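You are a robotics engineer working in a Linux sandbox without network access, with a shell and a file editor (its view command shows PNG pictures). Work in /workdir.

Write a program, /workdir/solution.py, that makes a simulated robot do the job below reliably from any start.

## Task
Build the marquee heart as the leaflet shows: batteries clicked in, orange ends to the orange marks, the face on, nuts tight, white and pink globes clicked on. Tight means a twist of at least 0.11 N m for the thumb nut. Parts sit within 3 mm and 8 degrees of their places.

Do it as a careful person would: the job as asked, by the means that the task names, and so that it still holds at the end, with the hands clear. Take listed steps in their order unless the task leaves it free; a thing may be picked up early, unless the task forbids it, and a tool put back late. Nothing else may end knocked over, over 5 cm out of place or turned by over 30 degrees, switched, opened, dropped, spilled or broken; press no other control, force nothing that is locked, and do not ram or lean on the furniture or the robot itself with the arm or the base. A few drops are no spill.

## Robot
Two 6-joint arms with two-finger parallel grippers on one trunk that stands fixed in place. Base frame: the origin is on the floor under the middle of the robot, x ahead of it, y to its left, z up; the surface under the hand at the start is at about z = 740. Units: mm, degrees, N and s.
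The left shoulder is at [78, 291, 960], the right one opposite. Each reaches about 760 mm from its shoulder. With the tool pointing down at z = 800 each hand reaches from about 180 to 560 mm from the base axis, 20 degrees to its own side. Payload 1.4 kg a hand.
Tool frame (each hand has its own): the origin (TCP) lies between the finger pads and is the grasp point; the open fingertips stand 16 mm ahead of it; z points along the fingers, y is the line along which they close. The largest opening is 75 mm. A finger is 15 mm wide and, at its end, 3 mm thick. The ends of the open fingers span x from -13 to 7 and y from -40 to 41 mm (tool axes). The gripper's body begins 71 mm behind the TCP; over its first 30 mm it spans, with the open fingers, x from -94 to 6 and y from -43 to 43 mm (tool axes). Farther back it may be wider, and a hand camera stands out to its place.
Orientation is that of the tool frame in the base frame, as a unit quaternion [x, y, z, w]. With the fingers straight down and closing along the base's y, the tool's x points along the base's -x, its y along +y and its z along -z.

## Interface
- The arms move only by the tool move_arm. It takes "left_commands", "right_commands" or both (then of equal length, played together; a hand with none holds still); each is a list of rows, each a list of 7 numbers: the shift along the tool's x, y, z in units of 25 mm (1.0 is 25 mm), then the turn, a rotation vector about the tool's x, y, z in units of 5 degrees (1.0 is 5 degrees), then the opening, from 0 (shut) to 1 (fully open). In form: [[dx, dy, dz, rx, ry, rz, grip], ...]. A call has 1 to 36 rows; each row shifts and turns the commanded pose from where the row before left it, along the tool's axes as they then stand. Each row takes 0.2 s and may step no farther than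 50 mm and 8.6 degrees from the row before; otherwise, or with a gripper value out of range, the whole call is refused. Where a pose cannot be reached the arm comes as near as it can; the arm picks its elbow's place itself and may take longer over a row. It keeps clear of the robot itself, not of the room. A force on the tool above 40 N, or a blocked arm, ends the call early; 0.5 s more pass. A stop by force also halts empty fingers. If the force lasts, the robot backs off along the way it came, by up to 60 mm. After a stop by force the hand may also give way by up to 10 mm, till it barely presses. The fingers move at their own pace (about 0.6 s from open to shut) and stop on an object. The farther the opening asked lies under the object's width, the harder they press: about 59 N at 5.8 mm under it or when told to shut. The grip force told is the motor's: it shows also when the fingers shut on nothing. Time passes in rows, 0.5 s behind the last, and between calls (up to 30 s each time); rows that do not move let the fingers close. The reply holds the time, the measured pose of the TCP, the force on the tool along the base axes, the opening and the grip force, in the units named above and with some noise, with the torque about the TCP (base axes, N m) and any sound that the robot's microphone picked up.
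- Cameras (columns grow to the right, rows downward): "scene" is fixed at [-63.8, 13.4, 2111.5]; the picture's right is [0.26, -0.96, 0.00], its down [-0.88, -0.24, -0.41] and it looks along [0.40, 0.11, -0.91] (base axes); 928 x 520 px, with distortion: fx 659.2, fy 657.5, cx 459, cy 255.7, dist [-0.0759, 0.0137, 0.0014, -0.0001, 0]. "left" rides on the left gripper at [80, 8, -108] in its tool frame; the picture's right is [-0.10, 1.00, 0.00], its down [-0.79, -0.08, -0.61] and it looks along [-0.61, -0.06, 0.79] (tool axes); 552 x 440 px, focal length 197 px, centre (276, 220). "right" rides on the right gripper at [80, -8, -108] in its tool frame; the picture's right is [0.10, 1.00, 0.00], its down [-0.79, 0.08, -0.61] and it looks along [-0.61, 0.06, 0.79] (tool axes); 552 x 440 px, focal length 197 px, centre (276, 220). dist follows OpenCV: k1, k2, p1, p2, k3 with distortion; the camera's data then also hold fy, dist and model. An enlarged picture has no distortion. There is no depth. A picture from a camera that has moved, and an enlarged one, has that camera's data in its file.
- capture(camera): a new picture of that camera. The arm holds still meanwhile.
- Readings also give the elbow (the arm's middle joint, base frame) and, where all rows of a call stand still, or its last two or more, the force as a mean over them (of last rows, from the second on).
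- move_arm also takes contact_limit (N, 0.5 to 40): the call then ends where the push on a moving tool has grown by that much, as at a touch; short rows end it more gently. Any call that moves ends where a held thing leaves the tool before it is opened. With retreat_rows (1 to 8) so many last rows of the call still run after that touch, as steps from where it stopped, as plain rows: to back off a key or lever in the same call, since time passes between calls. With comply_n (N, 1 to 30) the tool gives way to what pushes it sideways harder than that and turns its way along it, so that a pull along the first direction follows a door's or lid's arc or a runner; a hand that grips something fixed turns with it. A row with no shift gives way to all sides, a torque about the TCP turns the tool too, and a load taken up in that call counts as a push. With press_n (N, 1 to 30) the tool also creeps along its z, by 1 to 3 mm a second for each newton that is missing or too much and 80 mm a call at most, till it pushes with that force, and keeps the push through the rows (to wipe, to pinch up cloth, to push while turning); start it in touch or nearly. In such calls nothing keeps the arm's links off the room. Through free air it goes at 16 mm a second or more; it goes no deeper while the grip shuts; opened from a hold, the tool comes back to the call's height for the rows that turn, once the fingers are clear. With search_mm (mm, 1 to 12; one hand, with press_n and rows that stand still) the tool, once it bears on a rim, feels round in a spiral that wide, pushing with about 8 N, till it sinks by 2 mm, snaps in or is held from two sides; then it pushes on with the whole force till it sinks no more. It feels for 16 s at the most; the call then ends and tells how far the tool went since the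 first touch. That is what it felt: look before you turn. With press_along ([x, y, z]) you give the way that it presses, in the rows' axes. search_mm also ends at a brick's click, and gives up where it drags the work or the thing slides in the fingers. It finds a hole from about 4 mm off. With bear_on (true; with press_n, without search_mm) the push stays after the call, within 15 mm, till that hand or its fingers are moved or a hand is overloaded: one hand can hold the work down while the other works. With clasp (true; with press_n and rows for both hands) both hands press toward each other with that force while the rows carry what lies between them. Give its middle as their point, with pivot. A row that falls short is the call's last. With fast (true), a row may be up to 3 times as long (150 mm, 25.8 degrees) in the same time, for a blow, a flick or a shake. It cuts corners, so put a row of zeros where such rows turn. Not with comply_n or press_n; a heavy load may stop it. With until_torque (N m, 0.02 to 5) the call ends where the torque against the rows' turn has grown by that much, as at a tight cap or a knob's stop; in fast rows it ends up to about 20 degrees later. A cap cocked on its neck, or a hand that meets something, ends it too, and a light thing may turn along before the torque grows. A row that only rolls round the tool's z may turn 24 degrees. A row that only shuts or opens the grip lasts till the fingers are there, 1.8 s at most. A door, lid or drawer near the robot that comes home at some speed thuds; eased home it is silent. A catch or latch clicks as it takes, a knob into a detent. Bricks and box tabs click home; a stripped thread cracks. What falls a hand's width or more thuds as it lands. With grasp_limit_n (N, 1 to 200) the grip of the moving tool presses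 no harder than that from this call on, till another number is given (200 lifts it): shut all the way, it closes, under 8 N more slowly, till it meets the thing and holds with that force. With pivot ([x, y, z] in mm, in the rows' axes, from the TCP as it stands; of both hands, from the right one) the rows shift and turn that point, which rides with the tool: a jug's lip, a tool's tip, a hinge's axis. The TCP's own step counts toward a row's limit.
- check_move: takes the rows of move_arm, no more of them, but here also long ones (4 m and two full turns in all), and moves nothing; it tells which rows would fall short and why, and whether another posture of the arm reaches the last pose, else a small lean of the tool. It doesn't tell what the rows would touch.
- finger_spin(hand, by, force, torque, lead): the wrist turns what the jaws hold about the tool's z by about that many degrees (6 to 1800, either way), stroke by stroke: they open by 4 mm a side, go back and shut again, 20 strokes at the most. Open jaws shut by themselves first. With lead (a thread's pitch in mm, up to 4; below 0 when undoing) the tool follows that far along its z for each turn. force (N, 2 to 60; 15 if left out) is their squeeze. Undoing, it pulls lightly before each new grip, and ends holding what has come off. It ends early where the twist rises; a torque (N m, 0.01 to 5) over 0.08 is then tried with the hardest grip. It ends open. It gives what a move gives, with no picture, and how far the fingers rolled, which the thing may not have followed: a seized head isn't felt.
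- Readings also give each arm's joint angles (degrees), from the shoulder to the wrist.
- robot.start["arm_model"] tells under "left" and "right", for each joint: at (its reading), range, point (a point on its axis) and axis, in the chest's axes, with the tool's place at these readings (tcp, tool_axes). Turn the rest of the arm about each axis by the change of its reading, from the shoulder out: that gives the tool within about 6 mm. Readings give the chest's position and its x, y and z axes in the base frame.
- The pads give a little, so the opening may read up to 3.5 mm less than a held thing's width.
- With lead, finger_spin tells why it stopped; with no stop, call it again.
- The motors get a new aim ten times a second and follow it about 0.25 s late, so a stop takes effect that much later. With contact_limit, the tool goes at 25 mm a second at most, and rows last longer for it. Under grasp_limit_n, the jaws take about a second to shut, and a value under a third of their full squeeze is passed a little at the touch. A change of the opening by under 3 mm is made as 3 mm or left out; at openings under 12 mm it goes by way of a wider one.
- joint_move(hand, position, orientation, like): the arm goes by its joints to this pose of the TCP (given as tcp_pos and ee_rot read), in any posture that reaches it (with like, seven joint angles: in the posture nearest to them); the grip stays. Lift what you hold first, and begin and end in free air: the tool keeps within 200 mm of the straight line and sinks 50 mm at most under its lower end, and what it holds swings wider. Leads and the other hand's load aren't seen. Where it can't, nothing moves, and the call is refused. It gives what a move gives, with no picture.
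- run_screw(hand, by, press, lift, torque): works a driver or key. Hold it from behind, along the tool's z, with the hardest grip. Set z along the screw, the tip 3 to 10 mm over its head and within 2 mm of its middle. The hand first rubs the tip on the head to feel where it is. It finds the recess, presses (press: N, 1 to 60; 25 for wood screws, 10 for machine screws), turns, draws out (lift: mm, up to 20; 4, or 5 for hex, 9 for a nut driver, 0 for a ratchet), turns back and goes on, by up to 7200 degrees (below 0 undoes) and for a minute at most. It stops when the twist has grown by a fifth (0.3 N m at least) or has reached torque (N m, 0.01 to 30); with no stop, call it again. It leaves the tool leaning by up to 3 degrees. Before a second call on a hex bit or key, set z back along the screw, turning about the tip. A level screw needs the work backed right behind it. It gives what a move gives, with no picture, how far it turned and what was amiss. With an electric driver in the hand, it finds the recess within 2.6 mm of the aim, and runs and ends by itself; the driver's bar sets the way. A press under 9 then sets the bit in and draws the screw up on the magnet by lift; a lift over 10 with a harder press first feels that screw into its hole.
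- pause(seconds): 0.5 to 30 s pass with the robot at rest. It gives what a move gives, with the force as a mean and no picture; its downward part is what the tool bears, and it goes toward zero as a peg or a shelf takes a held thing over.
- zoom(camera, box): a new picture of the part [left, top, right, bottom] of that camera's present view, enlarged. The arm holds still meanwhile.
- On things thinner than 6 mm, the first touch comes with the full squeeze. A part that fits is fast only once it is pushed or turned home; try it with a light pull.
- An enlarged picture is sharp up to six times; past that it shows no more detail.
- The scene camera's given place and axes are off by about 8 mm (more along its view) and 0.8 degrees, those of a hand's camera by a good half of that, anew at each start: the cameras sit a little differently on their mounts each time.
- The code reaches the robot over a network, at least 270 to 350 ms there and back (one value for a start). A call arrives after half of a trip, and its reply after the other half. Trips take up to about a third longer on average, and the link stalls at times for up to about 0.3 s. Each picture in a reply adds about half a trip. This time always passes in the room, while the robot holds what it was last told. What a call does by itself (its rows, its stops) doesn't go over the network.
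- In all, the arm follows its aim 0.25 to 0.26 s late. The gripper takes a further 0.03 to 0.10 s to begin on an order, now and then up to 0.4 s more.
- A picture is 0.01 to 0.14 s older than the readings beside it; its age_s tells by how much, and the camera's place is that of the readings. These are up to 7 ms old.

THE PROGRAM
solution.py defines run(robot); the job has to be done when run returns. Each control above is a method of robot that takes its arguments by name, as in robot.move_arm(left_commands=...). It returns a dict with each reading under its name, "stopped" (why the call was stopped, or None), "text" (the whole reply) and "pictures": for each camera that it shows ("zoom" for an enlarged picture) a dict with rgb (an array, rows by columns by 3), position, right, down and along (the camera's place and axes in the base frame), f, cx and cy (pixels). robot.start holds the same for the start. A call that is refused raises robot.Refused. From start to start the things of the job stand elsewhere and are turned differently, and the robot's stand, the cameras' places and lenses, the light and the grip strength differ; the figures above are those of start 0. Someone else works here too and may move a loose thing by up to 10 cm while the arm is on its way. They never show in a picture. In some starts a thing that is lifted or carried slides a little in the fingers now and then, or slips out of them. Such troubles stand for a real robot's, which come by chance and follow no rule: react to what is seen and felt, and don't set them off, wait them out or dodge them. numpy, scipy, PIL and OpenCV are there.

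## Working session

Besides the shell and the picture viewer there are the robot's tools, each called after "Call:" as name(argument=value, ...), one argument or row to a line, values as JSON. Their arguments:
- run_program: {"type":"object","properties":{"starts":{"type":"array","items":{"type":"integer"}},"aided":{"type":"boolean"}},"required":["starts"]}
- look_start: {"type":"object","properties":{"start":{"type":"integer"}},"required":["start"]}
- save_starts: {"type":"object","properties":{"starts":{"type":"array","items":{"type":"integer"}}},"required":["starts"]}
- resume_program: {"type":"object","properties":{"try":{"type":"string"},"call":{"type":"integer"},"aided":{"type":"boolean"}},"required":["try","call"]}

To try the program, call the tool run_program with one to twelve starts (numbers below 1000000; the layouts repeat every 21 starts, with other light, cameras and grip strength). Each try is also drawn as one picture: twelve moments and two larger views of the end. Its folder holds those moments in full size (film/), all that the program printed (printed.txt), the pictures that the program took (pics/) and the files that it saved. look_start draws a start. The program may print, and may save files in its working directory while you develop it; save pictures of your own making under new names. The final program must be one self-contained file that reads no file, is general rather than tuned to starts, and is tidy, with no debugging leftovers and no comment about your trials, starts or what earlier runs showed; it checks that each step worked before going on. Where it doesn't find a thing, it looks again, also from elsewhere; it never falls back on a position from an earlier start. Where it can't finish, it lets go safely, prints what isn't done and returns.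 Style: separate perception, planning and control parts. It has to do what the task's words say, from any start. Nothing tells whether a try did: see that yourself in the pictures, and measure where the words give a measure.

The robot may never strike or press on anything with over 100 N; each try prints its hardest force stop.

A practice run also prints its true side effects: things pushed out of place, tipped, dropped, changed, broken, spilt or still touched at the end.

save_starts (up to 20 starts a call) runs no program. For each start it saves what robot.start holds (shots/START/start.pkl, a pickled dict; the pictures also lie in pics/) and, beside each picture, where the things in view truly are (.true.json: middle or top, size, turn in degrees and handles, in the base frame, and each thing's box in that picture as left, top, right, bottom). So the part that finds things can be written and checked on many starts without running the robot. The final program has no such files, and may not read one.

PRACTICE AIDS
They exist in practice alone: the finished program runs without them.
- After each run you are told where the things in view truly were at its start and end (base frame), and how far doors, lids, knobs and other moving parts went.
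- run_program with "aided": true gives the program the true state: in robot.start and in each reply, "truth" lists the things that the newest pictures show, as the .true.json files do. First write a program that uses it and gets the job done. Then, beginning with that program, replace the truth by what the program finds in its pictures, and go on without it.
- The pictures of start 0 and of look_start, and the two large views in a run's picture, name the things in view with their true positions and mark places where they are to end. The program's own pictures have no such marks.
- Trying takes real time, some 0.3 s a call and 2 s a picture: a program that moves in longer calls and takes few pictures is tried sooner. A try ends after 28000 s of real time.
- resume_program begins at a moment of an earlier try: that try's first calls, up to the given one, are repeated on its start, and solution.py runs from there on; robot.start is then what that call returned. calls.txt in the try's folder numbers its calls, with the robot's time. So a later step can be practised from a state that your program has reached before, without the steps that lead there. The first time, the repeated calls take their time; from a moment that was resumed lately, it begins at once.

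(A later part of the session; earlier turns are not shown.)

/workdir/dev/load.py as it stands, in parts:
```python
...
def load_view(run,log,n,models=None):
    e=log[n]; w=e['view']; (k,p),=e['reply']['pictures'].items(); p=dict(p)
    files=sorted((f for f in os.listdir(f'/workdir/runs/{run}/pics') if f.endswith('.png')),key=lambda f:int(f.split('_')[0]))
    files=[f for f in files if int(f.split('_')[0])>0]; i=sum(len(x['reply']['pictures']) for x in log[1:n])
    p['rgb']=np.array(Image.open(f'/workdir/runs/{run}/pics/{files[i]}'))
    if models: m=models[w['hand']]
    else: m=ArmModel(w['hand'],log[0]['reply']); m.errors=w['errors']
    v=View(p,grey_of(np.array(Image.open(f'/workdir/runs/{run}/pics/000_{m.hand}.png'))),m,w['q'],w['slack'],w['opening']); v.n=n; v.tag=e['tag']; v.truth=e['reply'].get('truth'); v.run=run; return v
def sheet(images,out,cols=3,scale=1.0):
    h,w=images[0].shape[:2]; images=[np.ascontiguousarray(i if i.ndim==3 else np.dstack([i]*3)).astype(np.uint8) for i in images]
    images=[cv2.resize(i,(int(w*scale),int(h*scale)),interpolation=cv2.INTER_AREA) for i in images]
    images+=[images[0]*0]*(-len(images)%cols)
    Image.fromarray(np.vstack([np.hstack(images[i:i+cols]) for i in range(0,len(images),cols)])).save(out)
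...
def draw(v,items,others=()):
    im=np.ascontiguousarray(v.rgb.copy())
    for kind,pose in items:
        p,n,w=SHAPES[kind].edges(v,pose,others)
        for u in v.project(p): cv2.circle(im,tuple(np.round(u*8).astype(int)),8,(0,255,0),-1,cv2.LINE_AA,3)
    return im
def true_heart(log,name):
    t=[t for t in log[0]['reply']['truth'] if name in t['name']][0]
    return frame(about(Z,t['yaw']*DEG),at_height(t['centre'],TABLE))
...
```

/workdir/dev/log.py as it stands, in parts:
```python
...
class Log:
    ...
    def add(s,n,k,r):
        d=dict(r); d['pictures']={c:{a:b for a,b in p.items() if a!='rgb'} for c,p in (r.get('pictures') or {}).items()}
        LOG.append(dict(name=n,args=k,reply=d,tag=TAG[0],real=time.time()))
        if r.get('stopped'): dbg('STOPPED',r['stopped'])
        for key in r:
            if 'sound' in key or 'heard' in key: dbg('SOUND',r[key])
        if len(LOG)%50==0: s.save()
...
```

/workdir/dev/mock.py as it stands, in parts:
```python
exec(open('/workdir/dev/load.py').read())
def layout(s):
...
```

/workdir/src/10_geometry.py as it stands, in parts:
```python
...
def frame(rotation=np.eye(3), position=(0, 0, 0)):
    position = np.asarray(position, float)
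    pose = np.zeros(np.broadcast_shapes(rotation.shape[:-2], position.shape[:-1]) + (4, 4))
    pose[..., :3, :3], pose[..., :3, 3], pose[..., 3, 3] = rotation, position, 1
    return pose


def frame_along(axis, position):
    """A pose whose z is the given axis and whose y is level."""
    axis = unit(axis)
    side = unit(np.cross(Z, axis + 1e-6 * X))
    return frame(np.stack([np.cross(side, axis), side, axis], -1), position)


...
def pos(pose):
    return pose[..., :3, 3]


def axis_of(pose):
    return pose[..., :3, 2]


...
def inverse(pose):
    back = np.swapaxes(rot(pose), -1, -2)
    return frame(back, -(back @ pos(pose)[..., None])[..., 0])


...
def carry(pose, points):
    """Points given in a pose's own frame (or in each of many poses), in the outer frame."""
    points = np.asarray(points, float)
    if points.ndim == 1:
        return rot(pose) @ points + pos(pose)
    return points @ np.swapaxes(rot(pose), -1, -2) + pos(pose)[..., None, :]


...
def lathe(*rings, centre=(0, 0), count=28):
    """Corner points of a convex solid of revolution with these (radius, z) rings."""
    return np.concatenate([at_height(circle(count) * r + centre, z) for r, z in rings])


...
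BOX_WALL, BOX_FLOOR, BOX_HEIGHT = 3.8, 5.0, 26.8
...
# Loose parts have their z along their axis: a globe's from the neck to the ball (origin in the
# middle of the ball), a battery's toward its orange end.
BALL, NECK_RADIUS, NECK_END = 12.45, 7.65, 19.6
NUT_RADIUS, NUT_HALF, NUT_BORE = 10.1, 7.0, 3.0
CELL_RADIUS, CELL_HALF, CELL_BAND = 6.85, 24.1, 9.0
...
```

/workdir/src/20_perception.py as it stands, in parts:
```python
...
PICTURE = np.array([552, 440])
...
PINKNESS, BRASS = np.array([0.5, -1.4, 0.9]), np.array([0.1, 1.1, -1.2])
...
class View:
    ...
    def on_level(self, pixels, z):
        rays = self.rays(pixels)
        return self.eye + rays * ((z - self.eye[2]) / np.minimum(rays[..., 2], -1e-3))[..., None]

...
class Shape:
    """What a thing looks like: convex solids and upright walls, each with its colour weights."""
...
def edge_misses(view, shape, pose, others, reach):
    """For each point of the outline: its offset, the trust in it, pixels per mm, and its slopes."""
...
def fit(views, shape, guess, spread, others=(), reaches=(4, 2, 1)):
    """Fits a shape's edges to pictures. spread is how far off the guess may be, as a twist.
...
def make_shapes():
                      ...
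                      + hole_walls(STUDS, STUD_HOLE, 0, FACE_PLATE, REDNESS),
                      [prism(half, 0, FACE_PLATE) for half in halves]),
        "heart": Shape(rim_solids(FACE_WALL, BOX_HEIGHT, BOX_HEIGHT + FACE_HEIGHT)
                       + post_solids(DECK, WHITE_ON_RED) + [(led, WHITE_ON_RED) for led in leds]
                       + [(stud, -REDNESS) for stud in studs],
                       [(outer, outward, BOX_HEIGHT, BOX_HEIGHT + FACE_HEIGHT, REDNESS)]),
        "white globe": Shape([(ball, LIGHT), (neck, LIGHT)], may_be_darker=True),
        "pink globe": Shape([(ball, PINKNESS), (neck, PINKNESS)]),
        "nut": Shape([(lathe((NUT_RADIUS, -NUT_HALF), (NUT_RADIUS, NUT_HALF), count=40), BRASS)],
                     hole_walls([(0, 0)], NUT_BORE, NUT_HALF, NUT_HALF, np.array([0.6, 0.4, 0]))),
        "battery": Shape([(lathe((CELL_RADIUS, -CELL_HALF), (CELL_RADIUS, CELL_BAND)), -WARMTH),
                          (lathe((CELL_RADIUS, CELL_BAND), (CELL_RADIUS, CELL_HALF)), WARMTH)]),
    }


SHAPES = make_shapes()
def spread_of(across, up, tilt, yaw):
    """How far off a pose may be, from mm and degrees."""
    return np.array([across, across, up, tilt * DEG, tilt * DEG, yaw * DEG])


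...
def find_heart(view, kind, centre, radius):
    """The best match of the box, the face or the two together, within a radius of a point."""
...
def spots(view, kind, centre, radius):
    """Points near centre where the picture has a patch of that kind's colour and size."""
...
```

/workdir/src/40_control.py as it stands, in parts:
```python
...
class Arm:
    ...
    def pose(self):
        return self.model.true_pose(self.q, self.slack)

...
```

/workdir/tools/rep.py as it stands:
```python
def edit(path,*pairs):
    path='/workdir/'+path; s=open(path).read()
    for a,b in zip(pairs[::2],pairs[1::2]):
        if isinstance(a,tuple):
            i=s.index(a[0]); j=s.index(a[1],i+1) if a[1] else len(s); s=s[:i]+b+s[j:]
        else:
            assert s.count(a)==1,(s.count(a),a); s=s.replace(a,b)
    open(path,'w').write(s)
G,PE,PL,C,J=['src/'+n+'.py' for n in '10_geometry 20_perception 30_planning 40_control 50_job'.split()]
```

```bash
cd /workdir && ls runs/016_start1/pics | grep -v json | tail -42 | tr '\n' ' '; cat tools/mont.py; cat dev/load.py
```

```text
148_left.png 150_zoom.png 158_zoom.png 162_zoom.png 163_zoom.png 165_zoom.png 167_zoom.png 172_zoom.png 173_zoom.png 176_zoom.png 179_zoom.png 187_zoom.png 188_zoom.png 193_zoom.png 196_zoom.png 206_zoom.png 215_zoom.png 225_zoom.png 234_zoom.png 244_zoom.png 254_zoom.png 263_zoom.png 273_zoom.png 282_zoom.png 292_zoom.png 302_zoom.png 305_zoom.png 307_zoom.png 317_zoom.png 318_zoom.png 322_zoom.png 325_zoom.png 335_zoom.png 345_zoom.png 354_zoom.png 364_zoom.png 374_zoom.png 383_zoom.png 393_zoom.png 403_zoom.png 412_zoom.png 422_zoom.png import sys
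from PIL import Image
# usage: mont.py out cols scale files...
out,cols,scale=sys.argv[1],int(sys.argv[2]),float(sys.argv[3])
ims=[Image.open(f).convert('RGB') for f in sys.argv[4:]]
ims=[i.resize((int(i.width*scale),int(i.height*scale)),Image.LANCZOS) for i in ims]
w=max(i.width for i in ims);h=max(i.height for i in ims)
rows=(len(ims)+cols-1)//cols
W=Image.new('RGB',(w*cols,h*rows))
for k,i in enumerate(ims): W.paste(i,((k%cols)*w,(k//cols)*h))
W.save(out)
import glob as _g
for _f in sorted(_g.glob('/workdir/src/*.py')): exec(compile(open(_f).read(),_f,'exec'))
import pickle, json, time, os, sys
from PIL import Image
np.set_printoptions(precision=2,suppress=True,linewidth=200)
def load_run(run,calibrated=False):
    d='/workdir/runs/'+run; log=pickle.load(open(d+'/log.pkl','rb')); st=log[0]['reply']
    models={h:ArmModel(h,st) for h in ('left','right')}; views=[]
    for n,e in enumerate(log):
        if 'view' in e:
            if calibrated is True or calibrated is False or n in calibrated: views.append(load_view(run,log,n,None if calibrated else models))
    return log,models,views
def load_view(run,log,n,models=None):
    e=log[n]; w=e['view']; (k,p),=e['reply']['pictures'].items(); p=dict(p)
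    files=sorted((f for f in os.listdir(f'/workdir/runs/{run}/pics') if f.endswith('.png')),key=lambda f:int(f.split('_')[0]))
    files=[f for f in files if int(f.split('_')[0])>0]; i=sum(len(x['reply']['pictures']) for x in log[1:n])
    p['rgb']=np.array(Image.open(f'/workdir/runs/{run}/pics/{files[i]}'))
    if models: m=models[w['hand']]
    else: m=ArmModel(w['hand'],log[0]['reply']); m.errors=w['errors']
    v=View(p,grey_of(np.array(Image.open(f'/workdir/runs/{run}/pics/000_{m.hand}.png'))),m,w['q'],w['slack'],w['opening']); v.n=n; v.tag=e['tag']; v.truth=e['reply'].get('truth'); v.run=run; return v
def sheet(images,out,cols=3,scale=1.0):
    h,w=images[0].shape[:2]; images=[np.ascontiguousarray(i if i.ndim==3 else np.dstack([i]*3)).astype(np.uint8) for i in images]
    images=[cv2.resize(i,(int(w*scale),int(h*scale)),interpolation=cv2.INTER_AREA) for i in images]
    images+=[images[0]*0]*(-len(images)%cols)
    Image.fromarray(np.vstack([np.hstack(images[i:i+cols]) for i in range(0,len(images),cols)])).save(out)
RUNS=['011_start%d'%s for s in (0,3,8,17,26,31,35)]
def draw(v,items,others=()):
    im=np.ascontiguousarray(v.rgb.copy())
    for kind,pose in items:
        p,n,w=SHAPES[kind].edges(v,pose,others)
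        for u in v.project(p): cv2.circle(im,tuple(np.round(u*8).astype(int)),8,(0,255,0),-1,cv2.LINE_AA,3)
    return im
def true_heart(log,name):
    t=[t for t in log[0]['reply']['truth'] if name in t['name']][0]
    return frame(about(Z,t['yaw']*DEG),at_height(t['centre'],TABLE))
def calib_run(r):
    log,M,V=load_run(r); S={'box':[],'face':[]}; raw=[]
    for v in V:
        if v.tag in('box','face'):
            s=find_heart(v,v.tag,pos(true_heart(log,v.tag)),120); raw.append(round(s.share,2))
            if s.share>0.5: S[v.tag].append(s)
    P=calibrate(list(M.values()),list(S.values()))
    for v in V: v.place()
    S={k:[fit([v],SHAPES[k],p,spread_of(3,3,1,1)) for v in V if v.tag==k] for k,p in zip(S,P)}
    P=calibrate(list(M.values()),list(S.values()))
    for v in V: v.place()
    return log,M,V,S,P,raw
def cal_run(r):
    log,M,V=load_run(r); E,P=pickle.load(open('/workdir/dev/CAL.pkl','rb'))[r]
    for h in M: M[h].errors=E[h]
    for v in V: v.place()
    return log,M,V,P
CRUNS=[r for r in RUNS if not r.endswith('t8')]
```

```bash
cd /workdir/runs/016_start1/pics && python3 ../../../tools/mont.py /tmp/m.png 4 0.6 187_zoom.png 193_zoom.png 196_zoom.png 188_zoom.png 317_zoom.png 322_zoom.png 325_zoom.png 335_zoom.png 364_zoom.png 393_zoom.png 412_zoom.png 422_zoom.png; cd /workdir; sed -n '/^\[279\]/,$p' runs/016_start4/dbg.txt | grep -v fingers| cut -c1-150 | head -40
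```

```text
[279] refresh nut True [320.3  91.7 752. ] ax [0.05 0.04 1.  ] q0.89 2 
[279] TAKE nut left [320.7  89.8 764.5] ax [-0.03  0.17 -0.99] to [424.5 236.4 790.6] ax [-0.04 -0.12 -0.99]
[283] settle [ 0.17 -1.34  1.82] [-0.17 -0.15 -0.2 ]
[285] planned hold [ 0.8 -0.3 14.7] ax [ 0.21 -0.   -0.98] 20.0
[288] hold [-0.3  0.1 15.9] ax [ 0.27  0.04 -0.96] q0.81 n73 
[289] measure heart [-0.56 -1.16 -1.91 -0.41  0.54 -0.  ] q0.80 n318
[291] settle [-0.08 -0.01  7.83] [-0.19 -0.11 -0.04]
[292] push [ 0  0 -4  0  0  0] off [-0.3  0.4  2.7] F [-3.8  1.   5. ] M [-0.05 -0.14 -0.04] w 20.0
[293] hold [-1.2  0.1 17.6] ax [ 0.28  0.03 -0.96] q0.79 n75 
[293] arc 16
[296] nut z [-0.6 -0.2  6.8] 0.63 
[298] push [ 0  0 -2  0  0  0] off [ 0.5 -0.2 -0.8] F [-3.2  0.6  0.6] M [-0.09 -0.03  0.09] w 20.0
[302] push [ 0  0 -2  0  0  0] off [ 1.  -0.3 -0.4] F [0.9 1.4 1.8] M [-0.04  0.03  0.04] w 20.0
[305] nut z [-1.1 -0.3  7.6] 0.79 
[307] push [ 0  0 -2  0  0  0] off [-0.9 -0.1 -0.4] F [-3.6  1.6  0.6] M [-0.07 -0.06  0.03] w 20.0
[311] push [ 0  0 -2  0  0  0] off [-0.7 -0.  -0.9] F [-2.6 -0.1  0.6] M [-0.07 -0.02  0.04] w 20.0
[314] nut z [-1.1 -0.3  7.3] 0.8 
[316] push [ 0  0 -2  0  0  0] off [-0.7 -0.1  0. ] F [-4.1  0.   0.8] M [-0.04 -0.02  0.02] w 20.0
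[320] push [ 0  0 -2  0  0  0] off [-0.  -0.6  0.1] F [-2.5  1.4  1.5] M [-0.09  0.    0.07] w 20.0
[323] nut z [-1.1 -0.1  6.6] 0.79 
[325] push [ 0  0 -2  0  0  0] off [-0.6 -0.3 -0.2] F [-1.2  0.5  0.6] M [-0.09  0.02  0.05] w 20.0
[329] push [ 0  0 -2  0  0  0] off [-0.6 -0.6 -0.4] F [-5.1  1.7  1.1] M [-0.09 -0.02  0.07] w 20.0
[332] nut z [-1.3  0.3  5.5] 0.74 
[334] push [ 0  0 -2  0  0  0] off [-1.7 -0.5  0.8] F [2.  0.7 0.8] M [-0.03  0.05  0.08] w 20.0
[338] push [ 0  0 -2  0  0  0] off [-1.5 -0.5  0. ] F [-5.   1.7  0.1] M [ 0.   -0.06  0.04] w 20.2
[341] nut z [-1.2  0.5  4.7] 0.7 
[343] push [ 0  0 -2  0  0  0] off [-0.1 -0.7 -1.7] F [-3.4  1.1 -0.2] M [-0.08 -0.02  0.01] w 20.0
[347] push [ 0  0 -2  0  0  0] off [-1.4 -0.7 -0.2] F [-4.8  1.4  1.3] M [-0.12  0.    0.07] w 20.0
[350] nut z [-1.   0.6  3.6] 0.66 
[352] push [ 0  0 -2  0  0  0] off [-2.8 -0.7  0.7] F [-6.6  1.3  1.9] M [ 0.07 -0.06  0.03] w 20.0
[356] push [ 0  0 -2  0  0  0] off [-2.7 -0.7 -0. ] F [-5.6  0.2  0. ] M [ 0.05 -0.01  0.03] w 20.0
[359] nut z [-1.6  1.4  4.5] 0.79 
[361] push [ 0  0 -2  0  0  0] off [-2.7 -0.9  0.8] F [-4.5  1.1  2.1] M [-0.01 -0.02  0.06] w 20.0
[365] push [ 0  0 -2  0  0  0] off [ 4.6 -1.8  0.3] F [-1.8 -0.1  1. ] M [-0.01  0.    0.05] w 19.8
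[368] nut z [-1.7  1.7  3.8] 0.75 
[370] push [ 0  0 -2  0  0  0] off [-0.9 -1.6  0.3] F [1.1 0.6 2.6] M [-0.01  0.03  0.09] w 20.3
[374] STOPPED stopped in row 17 (left hand): the held thing left the tool; the commanded pose is now the measured one
[374] Traceback (most recent call last):
  File "solution.py", line 1533, in run
    try: globals().get('main',_run)(robot)
```

View /tmp/m.png

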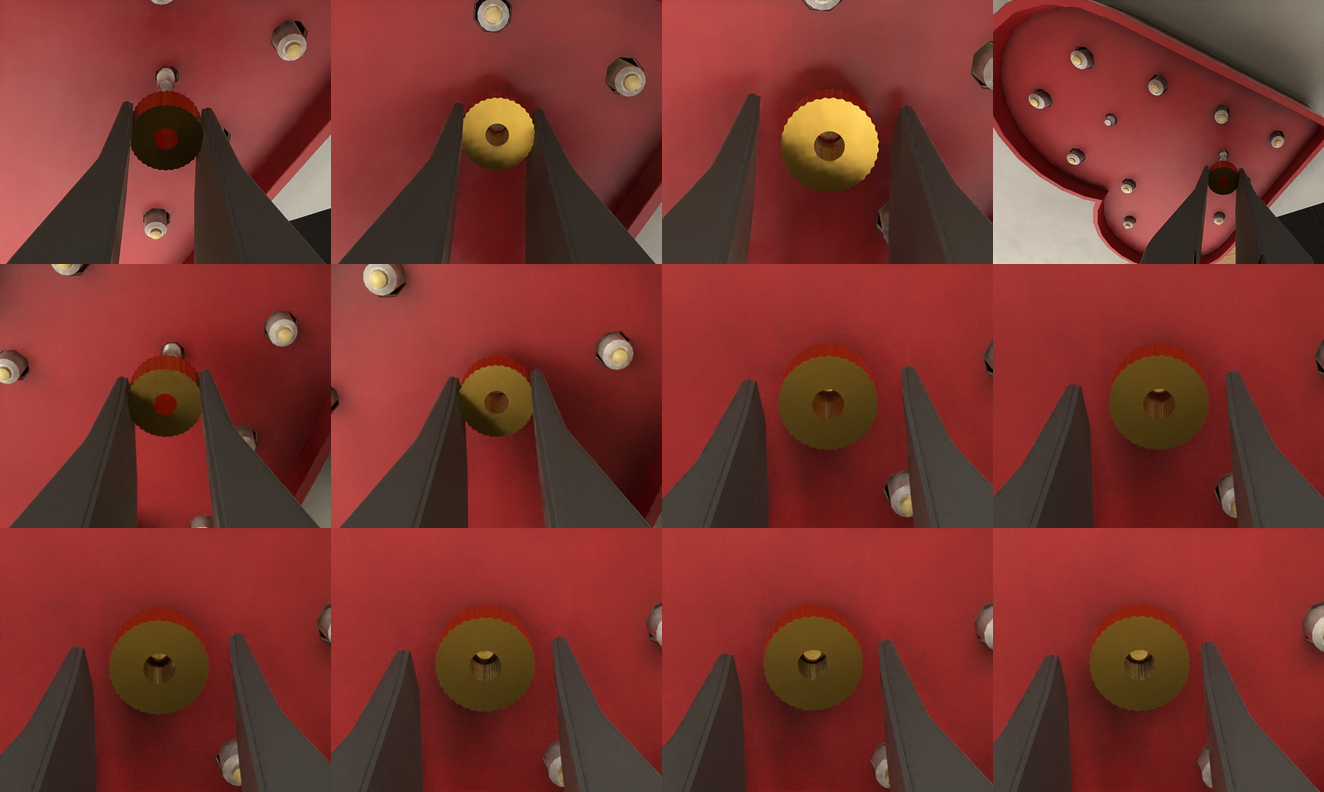

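```bash
cd /workdir; ls runs/007_start12 | head -40 | tr '\n' ' '; ls runs/016_start4/pics | grep -v json | tail -45 | tr '\n' ' '; python3 - <<'E'
import json,glob
seen=set()
for f in glob.glob('shots/*/pics/*.true.json')+glob.glob('runs/*/pics/*.true.json'):
    d=json.load(open(f))
    T=d if isinstance(d,list) else d.get('things',[])
    for t in T:
        if 'nut' in t.get('name',''):
            k=(t['centre'][2],tuple(t.get('size',[])),t.get('tilt'))
            if k not in seen: seen.add(k); print(t)
E
```

```text
bat0.png bat1.png box0.png box1.png box2.png box3.png box4.png box5.png box6.png box7.png calls.txt film film.png front0.32.png front0.png front1.png front_all.png glob0.png glob1.png log.pkl nut0.png nut1.png peg0.png peg1.png pics pink0.png pink1.png printed.txt side0.32.png side0.png side1.png side_all.png solution.py tips0.32.png tips0.png tips1.png 135_zoom.png 136_zoom.png 147_left.png 149_zoom.png 155_zoom.png 159_zoom.png 160_zoom.png 162_zoom.png 164_zoom.png 169_zoom.png 170_zoom.png 172_zoom.png 174_zoom.png 181_zoom.png 182_zoom.png 187_zoom.png 190_zoom.png 199_zoom.png 209_zoom.png 219_zoom.png 228_zoom.png 238_zoom.png 248_zoom.png 257_zoom.png 267_zoom.png 276_zoom.png 286_zoom.png 295_zoom.png 297_zoom.png 301_zoom.png 308_zoom.png 314_zoom.png 317_zoom.png 327_zoom.png 328_zoom.png 332_zoom.png 335_zoom.png 345_zoom.png 355_zoom.png 364_zoom.png 374_zoom.png 384_zoom.png 393_zoom.png 403_zoom.png 413_zoom.png 
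```

```bash
cd /workdir/runs/016_start4/pics && python3 ../../../tools/mont.py /tmp/m.png 4 0.6 172_zoom.png 174_zoom.png 181_zoom.png 187_zoom.png 190_zoom.png 297_zoom.png 301_zoom.png 308_zoom.png ../../007_start12/nut0.png ../../007_start12/nut1.png 327_zoom.png 413_zoom.png; cd /workdir; python3 - <<'E'
import pickle,glob
seen=set()
for f in glob.glob('runs/*/log.pkl'):
    try: L=pickle.load(open(f,'rb'))
    except Exception as e: continue
    for e in L:
        r=e['reply'] if isinstance(e,dict) and 'reply' in e else {}
        for t in r.get('truth') or []:
            if 'nut' in t['name']:
                k=(t['centre'][2],t.get('tilt'))
                if k not in seen: seen.add(k); print(f,t)
E
```

```text
runs/014_start1/log.pkl {'name': 'thumb nut', 'centre': [274.0, -107.0, 747.0], 'size': [21.0, 21.0, 15.0], 'yaw': 157.0, 'tilt': 0, 'foot_top_z': [740.0, 755.0]}
```

View /tmp/m.png

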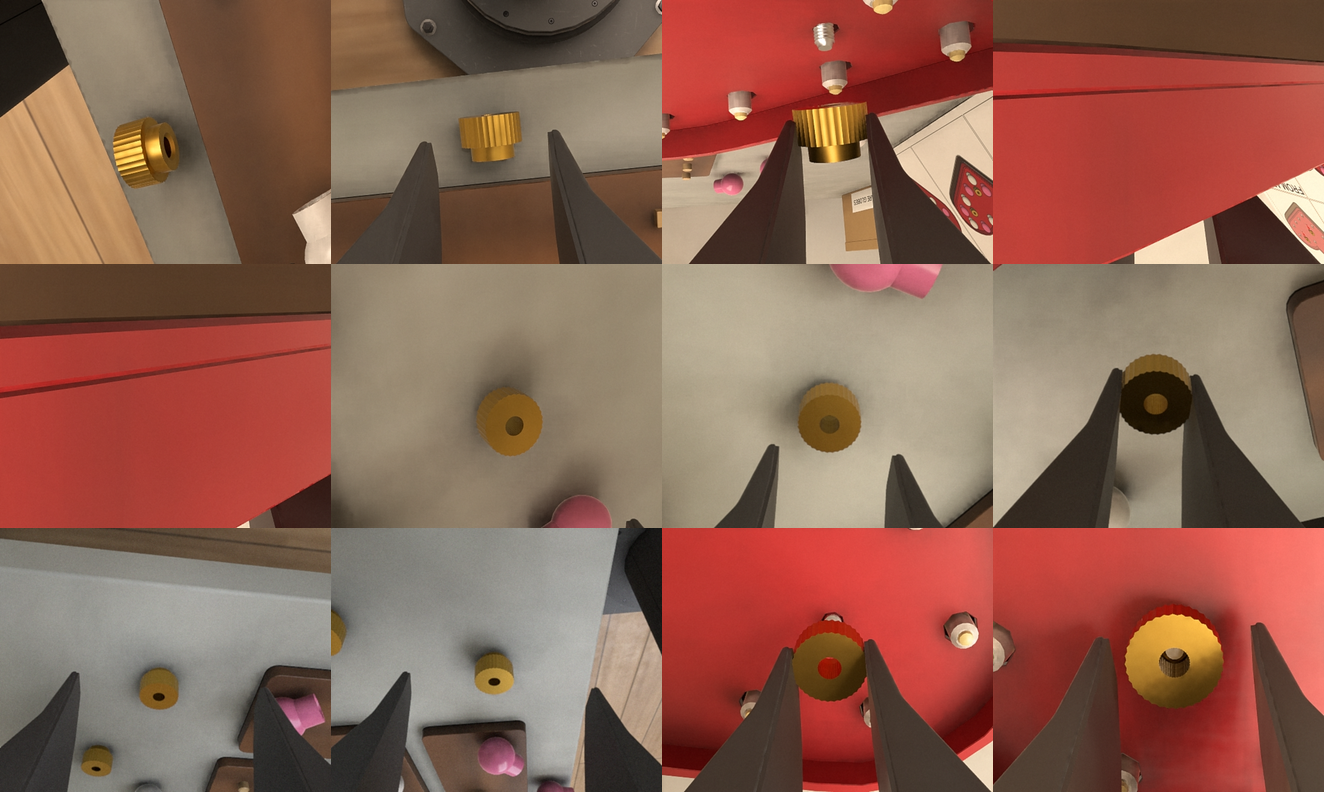

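```bash
cd /workdir
head -5 runs/016_start4/calls.txt | cut -c1-200; sed -n '140,150p' runs/016_start4/calls.txt | cut -c1-160; cat > /tmp/n.py <<'E'
exec(open('/workdir/dev/load.py').read())
r='016_start4'; log=pickle.load(open(f'/workdir/runs/{r}/log.pkl','rb'))
V={n:load_view(r,log,n) for n in (144,146,152)}
def mk(R,T,r,L): return Shape([(lathe((R,-T/2),(R,T/2),count=40),BRASS),(lathe((r,-T/2-L),(r,-T/2)),BRASS)])
ims=[]
best=[]
for T,rr,L in product((8,8.5,9,9.5,10),(6.5,7,7.5),(4.5,5,5.5,6,6.5)):
    S=mk(10.2,T,rr,L); tot=0
    for n in (144,146):
        s=fit([V[n]],S,frame_along(-X,(227,-68.5,752)),spread_of(5,8,10,20),reaches=(5,3,2,1,1))
        m=edge_misses(V[n],S,s.pose,[],1.); tot+=np.sum(m[:,1]*np.minimum(np.abs(m[:,0]/m[:,2]),.6)**2)/m[:,1].sum()
    best.append((round(tot,4),T,rr,L))
print(sorted(best)[:8]); _,T,rr,L=min(best); SHAPES['nut']=S=mk(10.2,T,rr,L)
for n in (144,146):
    s=fit([V[n]],S,frame_along(-X,(227,-68.5,752)),spread_of(5,8,10,20),reaches=(5,3,2,1,1)); print(pos(s.pose),axis_of(s.pose),s.share); ims.append(draw(V[n],[('nut',s.pose)]))
s=fit([V[144],V[146]],S,s.pose,spread_of(5,8,10,20),reaches=(5,3,2,1,1)); print(pos(s.pose),axis_of(s.pose),s.share)
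sheet(ims,'/tmp/m.png',2)
E
python3 /tmp/n.py
```

```text
1 2.2 s move_arm
2 4.6 s move_arm
3 5.0 s zoom
4 5.6 s capture
5 8.2 s move_arm
140 313.2 s move_arm
141 313.6 s zoom
142 314.2 s zoom
143 318.1 s move_arm
144 318.5 s zoom
145 324.0 s move_arm
146 324.4 s zoom
147 326.2 s move_arm
148 328.1 s move_arm
149 330.0 s move_arm
150 332.3 s move_arm
[(np.float64(0.0224), 9.5, 7, 5), (np.float64(0.0326), 9, 7, 5), (np.float64(0.0465), 9.5, 7.5, 5), (np.float64(0.0482), 9, 7.5, 5), (np.float64(0.0485), 9, 7, 5.5), (np.float64(0.0505), 8.5, 7, 5), (np.float64(0.0517), 8.5, 7, 5.5), (np.float64(0.0559), 10, 7, 5)]
[227.96 -68.13 756.44] [-1.   -0.01 -0.02] 1.0
[226.57 -69.52 757.51] [-1.   -0.01 -0.03] 0.9880952380952381
[226.83 -68.93 754.13] [-1.   -0.02 -0.03] 0.7870053832351265
```

View /tmp/m.png

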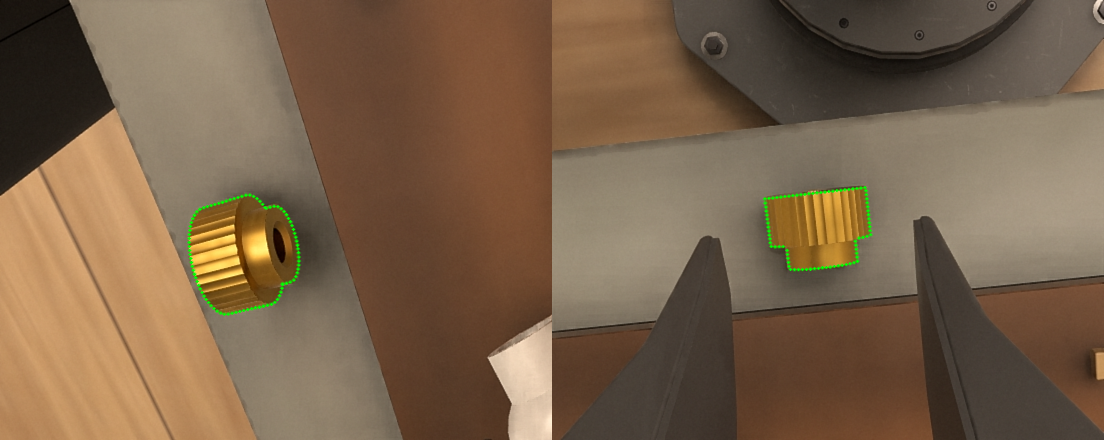

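```bash
cd /workdir; cat tools/rep.py; python3 - <<'E'
import sys; sys.path.insert(0,'tools')
from rep import *
edit(G,'NUT_RADIUS, NUT_HALF, NUT_BORE = 10.1, 7.0, 3.0','NUT_RADIUS, NUT_HALF, NUT_BORE, HUB_RADIUS, HUB_END = 10.45, 4.9, 3.2, 7.2, 9.9',
"# middle of the ball), a battery's toward its orange end.","# middle of the ball), a nut's from the hub to the head (origin in the middle of the head), a\n# battery's toward its orange end.")
edit(PE,'''Shape([(lathe((NUT_RADIUS, -NUT_HALF), (NUT_RADIUS, NUT_HALF), count=40), BRASS)],''','''Shape([(lathe((NUT_RADIUS, -NUT_HALF), (NUT_RADIUS, NUT_HALF), count=40), BRASS),
                      (lathe((HUB_RADIUS, -HUB_END), (HUB_RADIUS, -NUT_HALF)), BRASS)],''')
E
cat > /tmp/n.py <<'E'
exec(open('/workdir/dev/load.py').read())
ims=[]
for r,ns in (('016_start1',(148,150,158,163,166,268,270,279,284,287,296,305,314,323,332,341,350,359,368)),('016_start4',(262,264,288,293,296,305,314,323,332,341,350,359,368))):
  log=pickle.load(open(f'/workdir/runs/{r}/log.pkl','rb'))
  for n in ns:
    v=load_view(r,log,n); z=750 if n in(148,150,268,270,262,264) else pos(v.tool)[2]-12
    c=v.on_level(PICTURE/2,z); sp=spots(v,'nut',c,20); c=sp[0] if sp else c
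    s=fit([v],SHAPES['nut'],frame(position=c),spread_of(5,8,10,20),reaches=(5,3,2,1,1))
    print(n,pos(s.pose).round(1),axis_of(s.pose),round(s.share,2),'tool',carry(inverse(v.tool),pos(s.pose)).round(1)); ims.append(draw(v,[('nut',s.pose)]))
sheet(ims[:10]+ims[17:19],'/tmp/m.png',4,.6)
E
python3 /tmp/n.py
```

```text
def edit(path,*pairs):
    path='/workdir/'+path; s=open(path).read()
    for a,b in zip(pairs[::2],pairs[1::2]):
        if isinstance(a,tuple):
            i=s.index(a[0]); j=s.index(a[1],i+1) if a[1] else len(s); s=s[:i]+b+s[j:]
        else:
            assert s.count(a)==1,(s.count(a),a); s=s.replace(a,b)
    open(path,'w').write(s)
G,PE,PL,C,J=['src/'+n+'.py' for n in '10_geometry 20_perception 30_planning 40_control 50_job'.split()]
148 [507.3 -78.4 749.7] [ 0.   -0.01  1.  ] 0.91 tool [20.6 -7.  67. ]
150 [506.1 -77.4 749.9] [-0.02  0.    1.  ] 0.99 tool [-7.4  5.4 60. ]
158 [364.4  65.4 801.7] [-0.11 -0.03  0.99] 0.8 tool [ 0.4  0.3 11.7]
163 [363.2  65.3 780.8] [ 0.18 -0.07  0.98] 1.0 tool [-2.2  0.8 15.3]
166 [363.2  65.9 784.2] [ 0.07 -0.03  1.  ] 0.74 tool [-1.5  0.8 11.8]
268 [ 263.  -109.4  750.4] [-0.   -0.01  1.  ] 1.0 tool [18.8 10.7 72.8]
270 [ 263.8 -110.1  750. ] [0.01 0.01 1.  ] 0.97 tool [-5.7 -1.  60.7]
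279 [421.  125.8 801.9] [ 0.   -0.01  1.  ] 0.86 tool [-0.7 -0.2 13.2]
284 [420.4 123.  778.1] [0.21 0.19 0.96] 0.96 tool [-5.5 -1.  18.2]
287 [422.  126.5 784.7] [-0.  0.  1.] 0.93 tool [ 1.  -0.6 13.2]
296 [422.1 126.8 784.2] [ 0.   -0.01  1.  ] 0.9 tool [ 1.6  0.8 14.1]
305 [421.9 126.3 783.7] [ 0. -0.  1.] 0.93 tool [ 1.4  0.9 13.9]
314 [421.3 125.9 783.3] [ 0.   -0.01  1.  ] 0.91 tool [ 2.3  0.5 13.7]
323 [421.2 125.2 782.4] [ 0.   -0.01  1.  ] 0.9 tool [ 1.5  0.  13.5]
332 [421.4 125.2 781.9] [0.01 0.   1.  ] 0.91 tool [ 2.8  0.8 13.9]
341 [420.9 124.8 781.6] [-0. -0.  1.] 0.89 tool [ 3.3  0.7 14.2]
350 [420.6 124.6 781.1] [-0.01  0.    1.  ] 0.9 tool [ 2.6  0.6 14.1]
359 [420.4 124.4 780.4] [-0.  0.  1.] 0.89 tool [ 2.9  1.1 15.2]
368 [419.9 123.7 779.8] [-0. -0.  1.] 0.9 tool [ 2.8  1.3 15.3]Traceback (most recent call last):
  File "/tmp/n.py", line 6, in <module>
    v=load_view(r,log,n); z=750 if n in(148,150,268,270,262,264) else pos(v.tool)[2]-12
  File "<string>", line 14, in load_view
KeyError: 'view'
```

View /tmp/m.png

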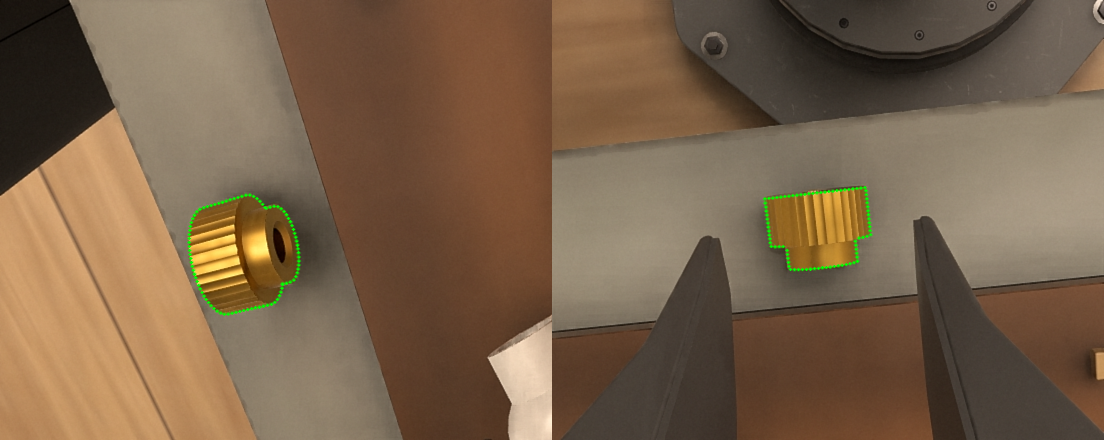

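```bash
cd /workdir; for s in 1 4; do sed -n '1,/NUTS/p' runs/016_start$s/dbg.txt | cut -c1-190 | tail -n +2; done
```

```text
[79] plan 0.2s cost 2.5
[81] refresh battery True [325.2 -84.  757.4] ax [ 1.   -0.01  0.01] q0.99 1 true [336.0, -81.0, 755.0] tilt 10 yaw 0.0
[83] refresh battery True [325.1 -84.  755.6] ax [ 1.   -0.01 -0.  ] q0.98 2 true [336.0, -81.0, 755.0] tilt 10 yaw 0.0
[83] TAKE battery left [320.5 -80.7 767.7] ax [ 0.14 -0.26 -0.96] to [362.2  90.9 766.9] ax [ 0.13 -0.01 -0.99]
[87] settle [ 1.1  -0.89  0.61] [-0.18 -0.36 -0.14]
[88] fingers 0 -> 12.7 40.6
[89] planned hold [-1.6  1.  13.3] ax [-0.99  0.01  0.15] 12.7
[91] hold [-0.3  0.2 11.8] ax [-0.98  0.    0.17] q0.98 n55 true [374.0, 94.0, 780.0] tilt 9 yaw -5.0
[92] measure box [ 0.23 -0.04 -0.22 -0.06  0.05  0.1 ] q0.86 n579
[94] settle [-1.86  0.4   5.64] [-0.    0.21 -0.05]
[95] SOUND snap
[95] push [  0.   0. -10.   0.   0.   0.] off [-2.2  1.   0.8] F [-0.3 -1.  10.9] M [ 0.02 -0.02  0.04] w 12.7
[96] push [0 0 0 0 0 0] off [-1.8  0.5  1.6] F [0.  0.2 1.9] M [0.03 0.01 0.01] w 12.7
[97] fingers 20 -> 19.6 0.1
[98] plan 0.2s cost 2.9
[100] refresh battery True [ 324.6 -127.5  756.7] ax [ 1.   -0.01  0.01] q0.99 1 true [336.0, -124.0, 755.0] tilt 10 yaw 0.0
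[102] refresh battery True [ 324.7 -127.5  755.9] ax [ 1.   -0.01 -0.  ] q0.97 2 true [336.0, -124.0, 755.0] tilt 10 yaw 0.0
[102] TAKE battery left [ 320.7 -126.3  768.7] ax [ 0.27 -0.09 -0.96] to [366.  126.5 767.2] ax [ 0.26 -0.02 -0.97]
[106] settle [-0.2  -0.22 -0.01] [ 0.02  0.07 -0.27]
[107] fingers 0 -> 12.5 41.6
[108] planned hold [-0.6  0.2 13.5] ax [-0.96  0.01  0.27] 12.5
[110] hold [ 0.4  0.2 12.4] ax [-0.96 -0.    0.29] q0.90 n56 true [380.0, 130.0, 776.0] tilt 3 yaw -5.0
[111] measure box [-0.1  -0.55 -0.03  0.02 -0.05 -0.04] q0.88 n639
[113] settle [-2.11  0.95  5.5 ] [ 0.16  0.42 -0.03]
[114] SOUND snap
[114] push [  0.   0. -10.   0.   0.   0.] off [-2.8  1.4  0.6] F [-1.8  1.5 10.4] M [ 0.01  0.05 -0.02] w 12.5
[115] push [0 0 0 0 0 0] off [-2.1  1.3  1.6] F [-1.1  0.4  1.3] M [-0.04 -0.05  0.01] w 12.5
[116] fingers 20 -> 19.5 0.0
[117] plan 0.1s cost 2.8
[121] measure face [ 2.02 -3.9   0.25 -0.05 -0.05  0.38] q0.03 n359
[121] plan 0.1s cost 2.8
[125] measure face [-0.1  -0.79 -0.41  0.11 -0.01 -0.13] q0.93 n348
[125] TAKE face left [508.7 473.4 763.4] ax [ 0.15  0.09 -0.98] to [430.   53.2 790.5] ax [-0.13 -0.12 -0.98]
[129] settle [-0.5  -0.49  0.02] [-0.07  0.03  0.07]
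[130] fingers 0 -> 3.2 56.0
[131] planned hold [-12.6 -75.4  26.4] ax [-0.17 -0.   -0.98] 3.2
[132] hold [-12.4 -75.3  26.9] ax [-0.17 -0.01 -0.98] q0.82 n273 true [566.0, 422.0, 788.0] tilt 1 yaw 162.0
[135] hold [-12.4 -75.5  27.7] ax [-0.17 -0.01 -0.98] q0.63 n275 true [330.0, 133.0, 817.0] tilt 1 yaw -5.0
[136] measure box [-0.27  0.29  0.07  0.12 -0.11 -0.02] q0.87 n245
[138] hold [-12.2 -75.2  27.3] ax [-0.18 -0.02 -0.98] q0.69 n273 true [378.0, 98.0, 792.0] tilt 1 yaw -5.0
[139] settle [ 0.63 -0.31 -0.08] [-0.1   0.02  0.04]
[140] hold [-12.2 -75.6  28.1] ax [-0.17 -0.01 -0.98] q0.60 n275 true [377.0, 99.0, 775.0] tilt 0 yaw -5.0
[141] fingers 15 -> 15.2 0.2
[144] measure heart [ 0.48 -0.65  0.26 -0.5  -0.47  0.14] q0.69 n348
[145] measure face [ 0.25 -0.33  0.28  0.22  0.37 -0.1 ] q0.85 n356
[145] true [377.0, 99.0, 775.0] tilt 0 yaw -5.0 true [376.0, 100.0, 758.0] tilt 0 yaw -5.0
[145] NUTS
[80] plan 0.2s cost 3.9
[82] refresh battery True [283.6 -24.7 757.3] ax [ 1.    0.01 -0.01] q0.99 1 true [286.0, -25.0, 755.0] tilt 10 yaw 0.0
[84] refresh battery True [283.4 -25.  756.2] ax [ 1.    0.01 -0.  ] q0.98 2 true [286.0, -25.0, 755.0] tilt 10 yaw 0.0
[84] TAKE battery left [281.1 -25.  768.8] ax [ 0.12 -0.01 -0.99] to [471.1 183.8 766.9] ax [-0.01  0.13 -0.99]
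[88] settle [-1.55  1.75 -1.48] [ 0.12 -0.    0.17]
[89] fingers 0 -> 12.8 41.0
[90] planned hold [-2.5 -1.8 11.5] ax [-0.99 -0.    0.12] 12.8
[92] hold [-1.7  0.5  9.6] ax [-0.99  0.01  0.14] q1.00 n53 true [474.0, 188.0, 781.0] tilt 10 yaw 96.0
[93] measure box [ 0.7  -0.16  0.03 -0.19 -0.13 -0.  ] q0.72 n568
[95] settle [-1.66  0.75 10.15] [ 0.07 -0.06 -0.07]
[96] push [  0.   0. -10.   0.   0.   0.] off [-2.6  1.1  2.4] F [-2.4 -0.1 10.4] M [ 0.02  0.01 -0.01] w 12.8
[97] SOUND snap
[97] push [  0.   0. -18.   0.   0.   0.] off [-3.2  1.4 -1.9] F [-0.1  0.1 18.8] M [ 0.04  0.03 -0.02] w 12.8
[98] push [0 0 0 0 0 0] off [-1.4  0.8  2.2] F [-0.6  0.5 -0.7] M [ 0.01 -0.05  0.02] w 12.8
[99] fingers 20 -> 19.8 0.0
[100] plan 0.2s cost 4.3
[102] refresh battery True [281.8  21.4 756.4] ax [ 1.   -0.01  0.02] q0.93 1 true [286.0, 22.0, 755.0] tilt 11 yaw 0.0
[104] refresh battery True [281.5  21.1 758.3] ax [ 1.    0.   -0.02] q0.89 2 true [286.0, 22.0, 755.0] tilt 11 yaw 0.0
[104] TAKE battery left [279.6  22.2 770.8] ax [-0.11 -0.08 -0.99] to [436.5 181.  766.8] ax [-0.07 -0.14 -0.99]
[107] settle [ 0.33  0.64 -0.49] [0.03 0.04 0.18]
[108] fingers 0 -> 12.8 40.9
[109] planned hold [-2.8 -0.7 11.9] ax [-1.    0.01 -0.09] 12.8
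[111] hold [-6.9  0.1 13.7] ax [-1.   -0.02  0.06] q0.71 n47 true [439.0, 181.0, 778.0] tilt 2 yaw 96.0
[112] measure box [ 0.45  1.93  0.1  -0.17 -0.21  0.35] q0.82 n500
[114] settle [-0.78  0.57  5.82] [0.08 0.09 0.02]
[115] push [  0.   0. -10.   0.   0.   0.] off [-1.7  1.6  2.6] F [ 1. -1. 12.] M [0.09 0.08 0.  ] w 12.8
[116] SOUND snap
[116] push [  0.   0. -18.   0.   0.   0.] off [-3.1  1.8 -3.5] F [-1.3 -0.6 17.1] M [ 0.25  0.08 -0.01] w 12.8
[117] push [0 0 0 0 0 0] off [-2.2  0.9  0. ] F [-2.3  0.5 -0.6] M [-0.04 -0.05  0.  ] w 12.8
[118] fingers 20 -> 19.6 0.0
[119] plan 0.1s cost 2.8
[123] measure face [-0.09 -1.45  0.97 -0.11  0.37 -0.05] q0.94 n335
[123] TAKE face left [309.8 531.2 765.1] ax [-0.03 -0.17 -0.98] to [509.2 123.5 790.5] ax [ 0.11  0.13 -0.98]
[126] settle [ 0.23  0.63 -0.83] [ 0.18 -0.06 -0.06]
[127] fingers 0 -> 3.2 57.8
[128] planned hold [ 12.8 -75.4  25.5] ax [ 0.17 -0.   -0.98] 3.2
[129] hold [ 12.5 -75.3  25.9] ax [ 0.17 -0.01 -0.99] q0.93 n283 true [385.0, 502.0, 790.0] tilt 1 yaw -51.0
[132] hold [ 12.2 -75.5  26.2] ax [ 0.16 -0.01 -0.99] q0.84 n284 true [432.0, 232.0, 816.0] tilt 1 yaw 97.0
[133] measure box [ 0.45  1.11  0.91  0.13 -0.16  0.47] q0.94 n194
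[135] hold [ 12.2 -75.9  26.5] ax [ 0.17 -0.01 -0.99] q0.86 n285 true [470.0, 185.0, 791.0] tilt 1 yaw 97.0
[136] settle [-0.56 -1.   -0.78] [0.06 0.05 0.03]
[137] hold [ 12.3 -75.6  26.5] ax [ 0.17 -0.01 -0.99] q0.71 n285 true [469.0, 186.0, 775.0] tilt 0 yaw 97.0
[138] fingers 15 -> 15.3 0.0
[141] measure heart [ 0.33  0.95 -0.32  0.17 -0.73  0.06] q0.75 n362
[142] measure face [ 0.39  0.16  0.74 -0.17  0.19  0.11] q0.84 n360
[142] true [469.0, 186.0, 775.0] tilt 0 yaw 97.0 true [468.0, 186.0, 758.0] tilt 0 yaw 96.0
[142] NUTS
```

```bash
cd /workdir; cat > /tmp/n.py <<'E'
exec(open('/workdir/dev/load.py').read())
ims=[]
for r,n,ms in (('016_start1',159,(159,158)),('016_start4',153,(153,152))):
  log=pickle.load(open(f'/workdir/runs/{r}/log.pkl','rb'))
  v=load_view(r,log,n); s=find_heart(v,'heart',pos(true_heart(log,'box')),60); s=fit([v],SHAPES['heart'],s.pose,spread_of(5,5,2,2))
  f=fit([v],SHAPES['face'],s.pose@frame(position=BOX_HEIGHT*Z),spread_of(5,5,2,2))
  print(pos(s.pose),axis_of(s.pose),s.share,pos(f.pose)-BOX_HEIGHT*Z,axis_of(f.pose),f.share)
  for m in ms: ims.append(draw(load_view(r,log,m),[('heart',s.pose)]))
sheet(ims,'/tmp/m.png',2,1.3)
E
python3 /tmp/n.py
```

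```text
[399.89 122.81 733.77] [-0.05  0.11  0.99] 0.21092728269188968 [398.91 125.92 733.89] [-0.05  0.1   0.99] 0.1464995652310459
[438.44 157.83 742.36] [ 0.06 -0.08  0.99] 0.3108478064521461 [439.85 155.97 742.86] [ 0.06 -0.09  0.99] 0.2724305782362197
```

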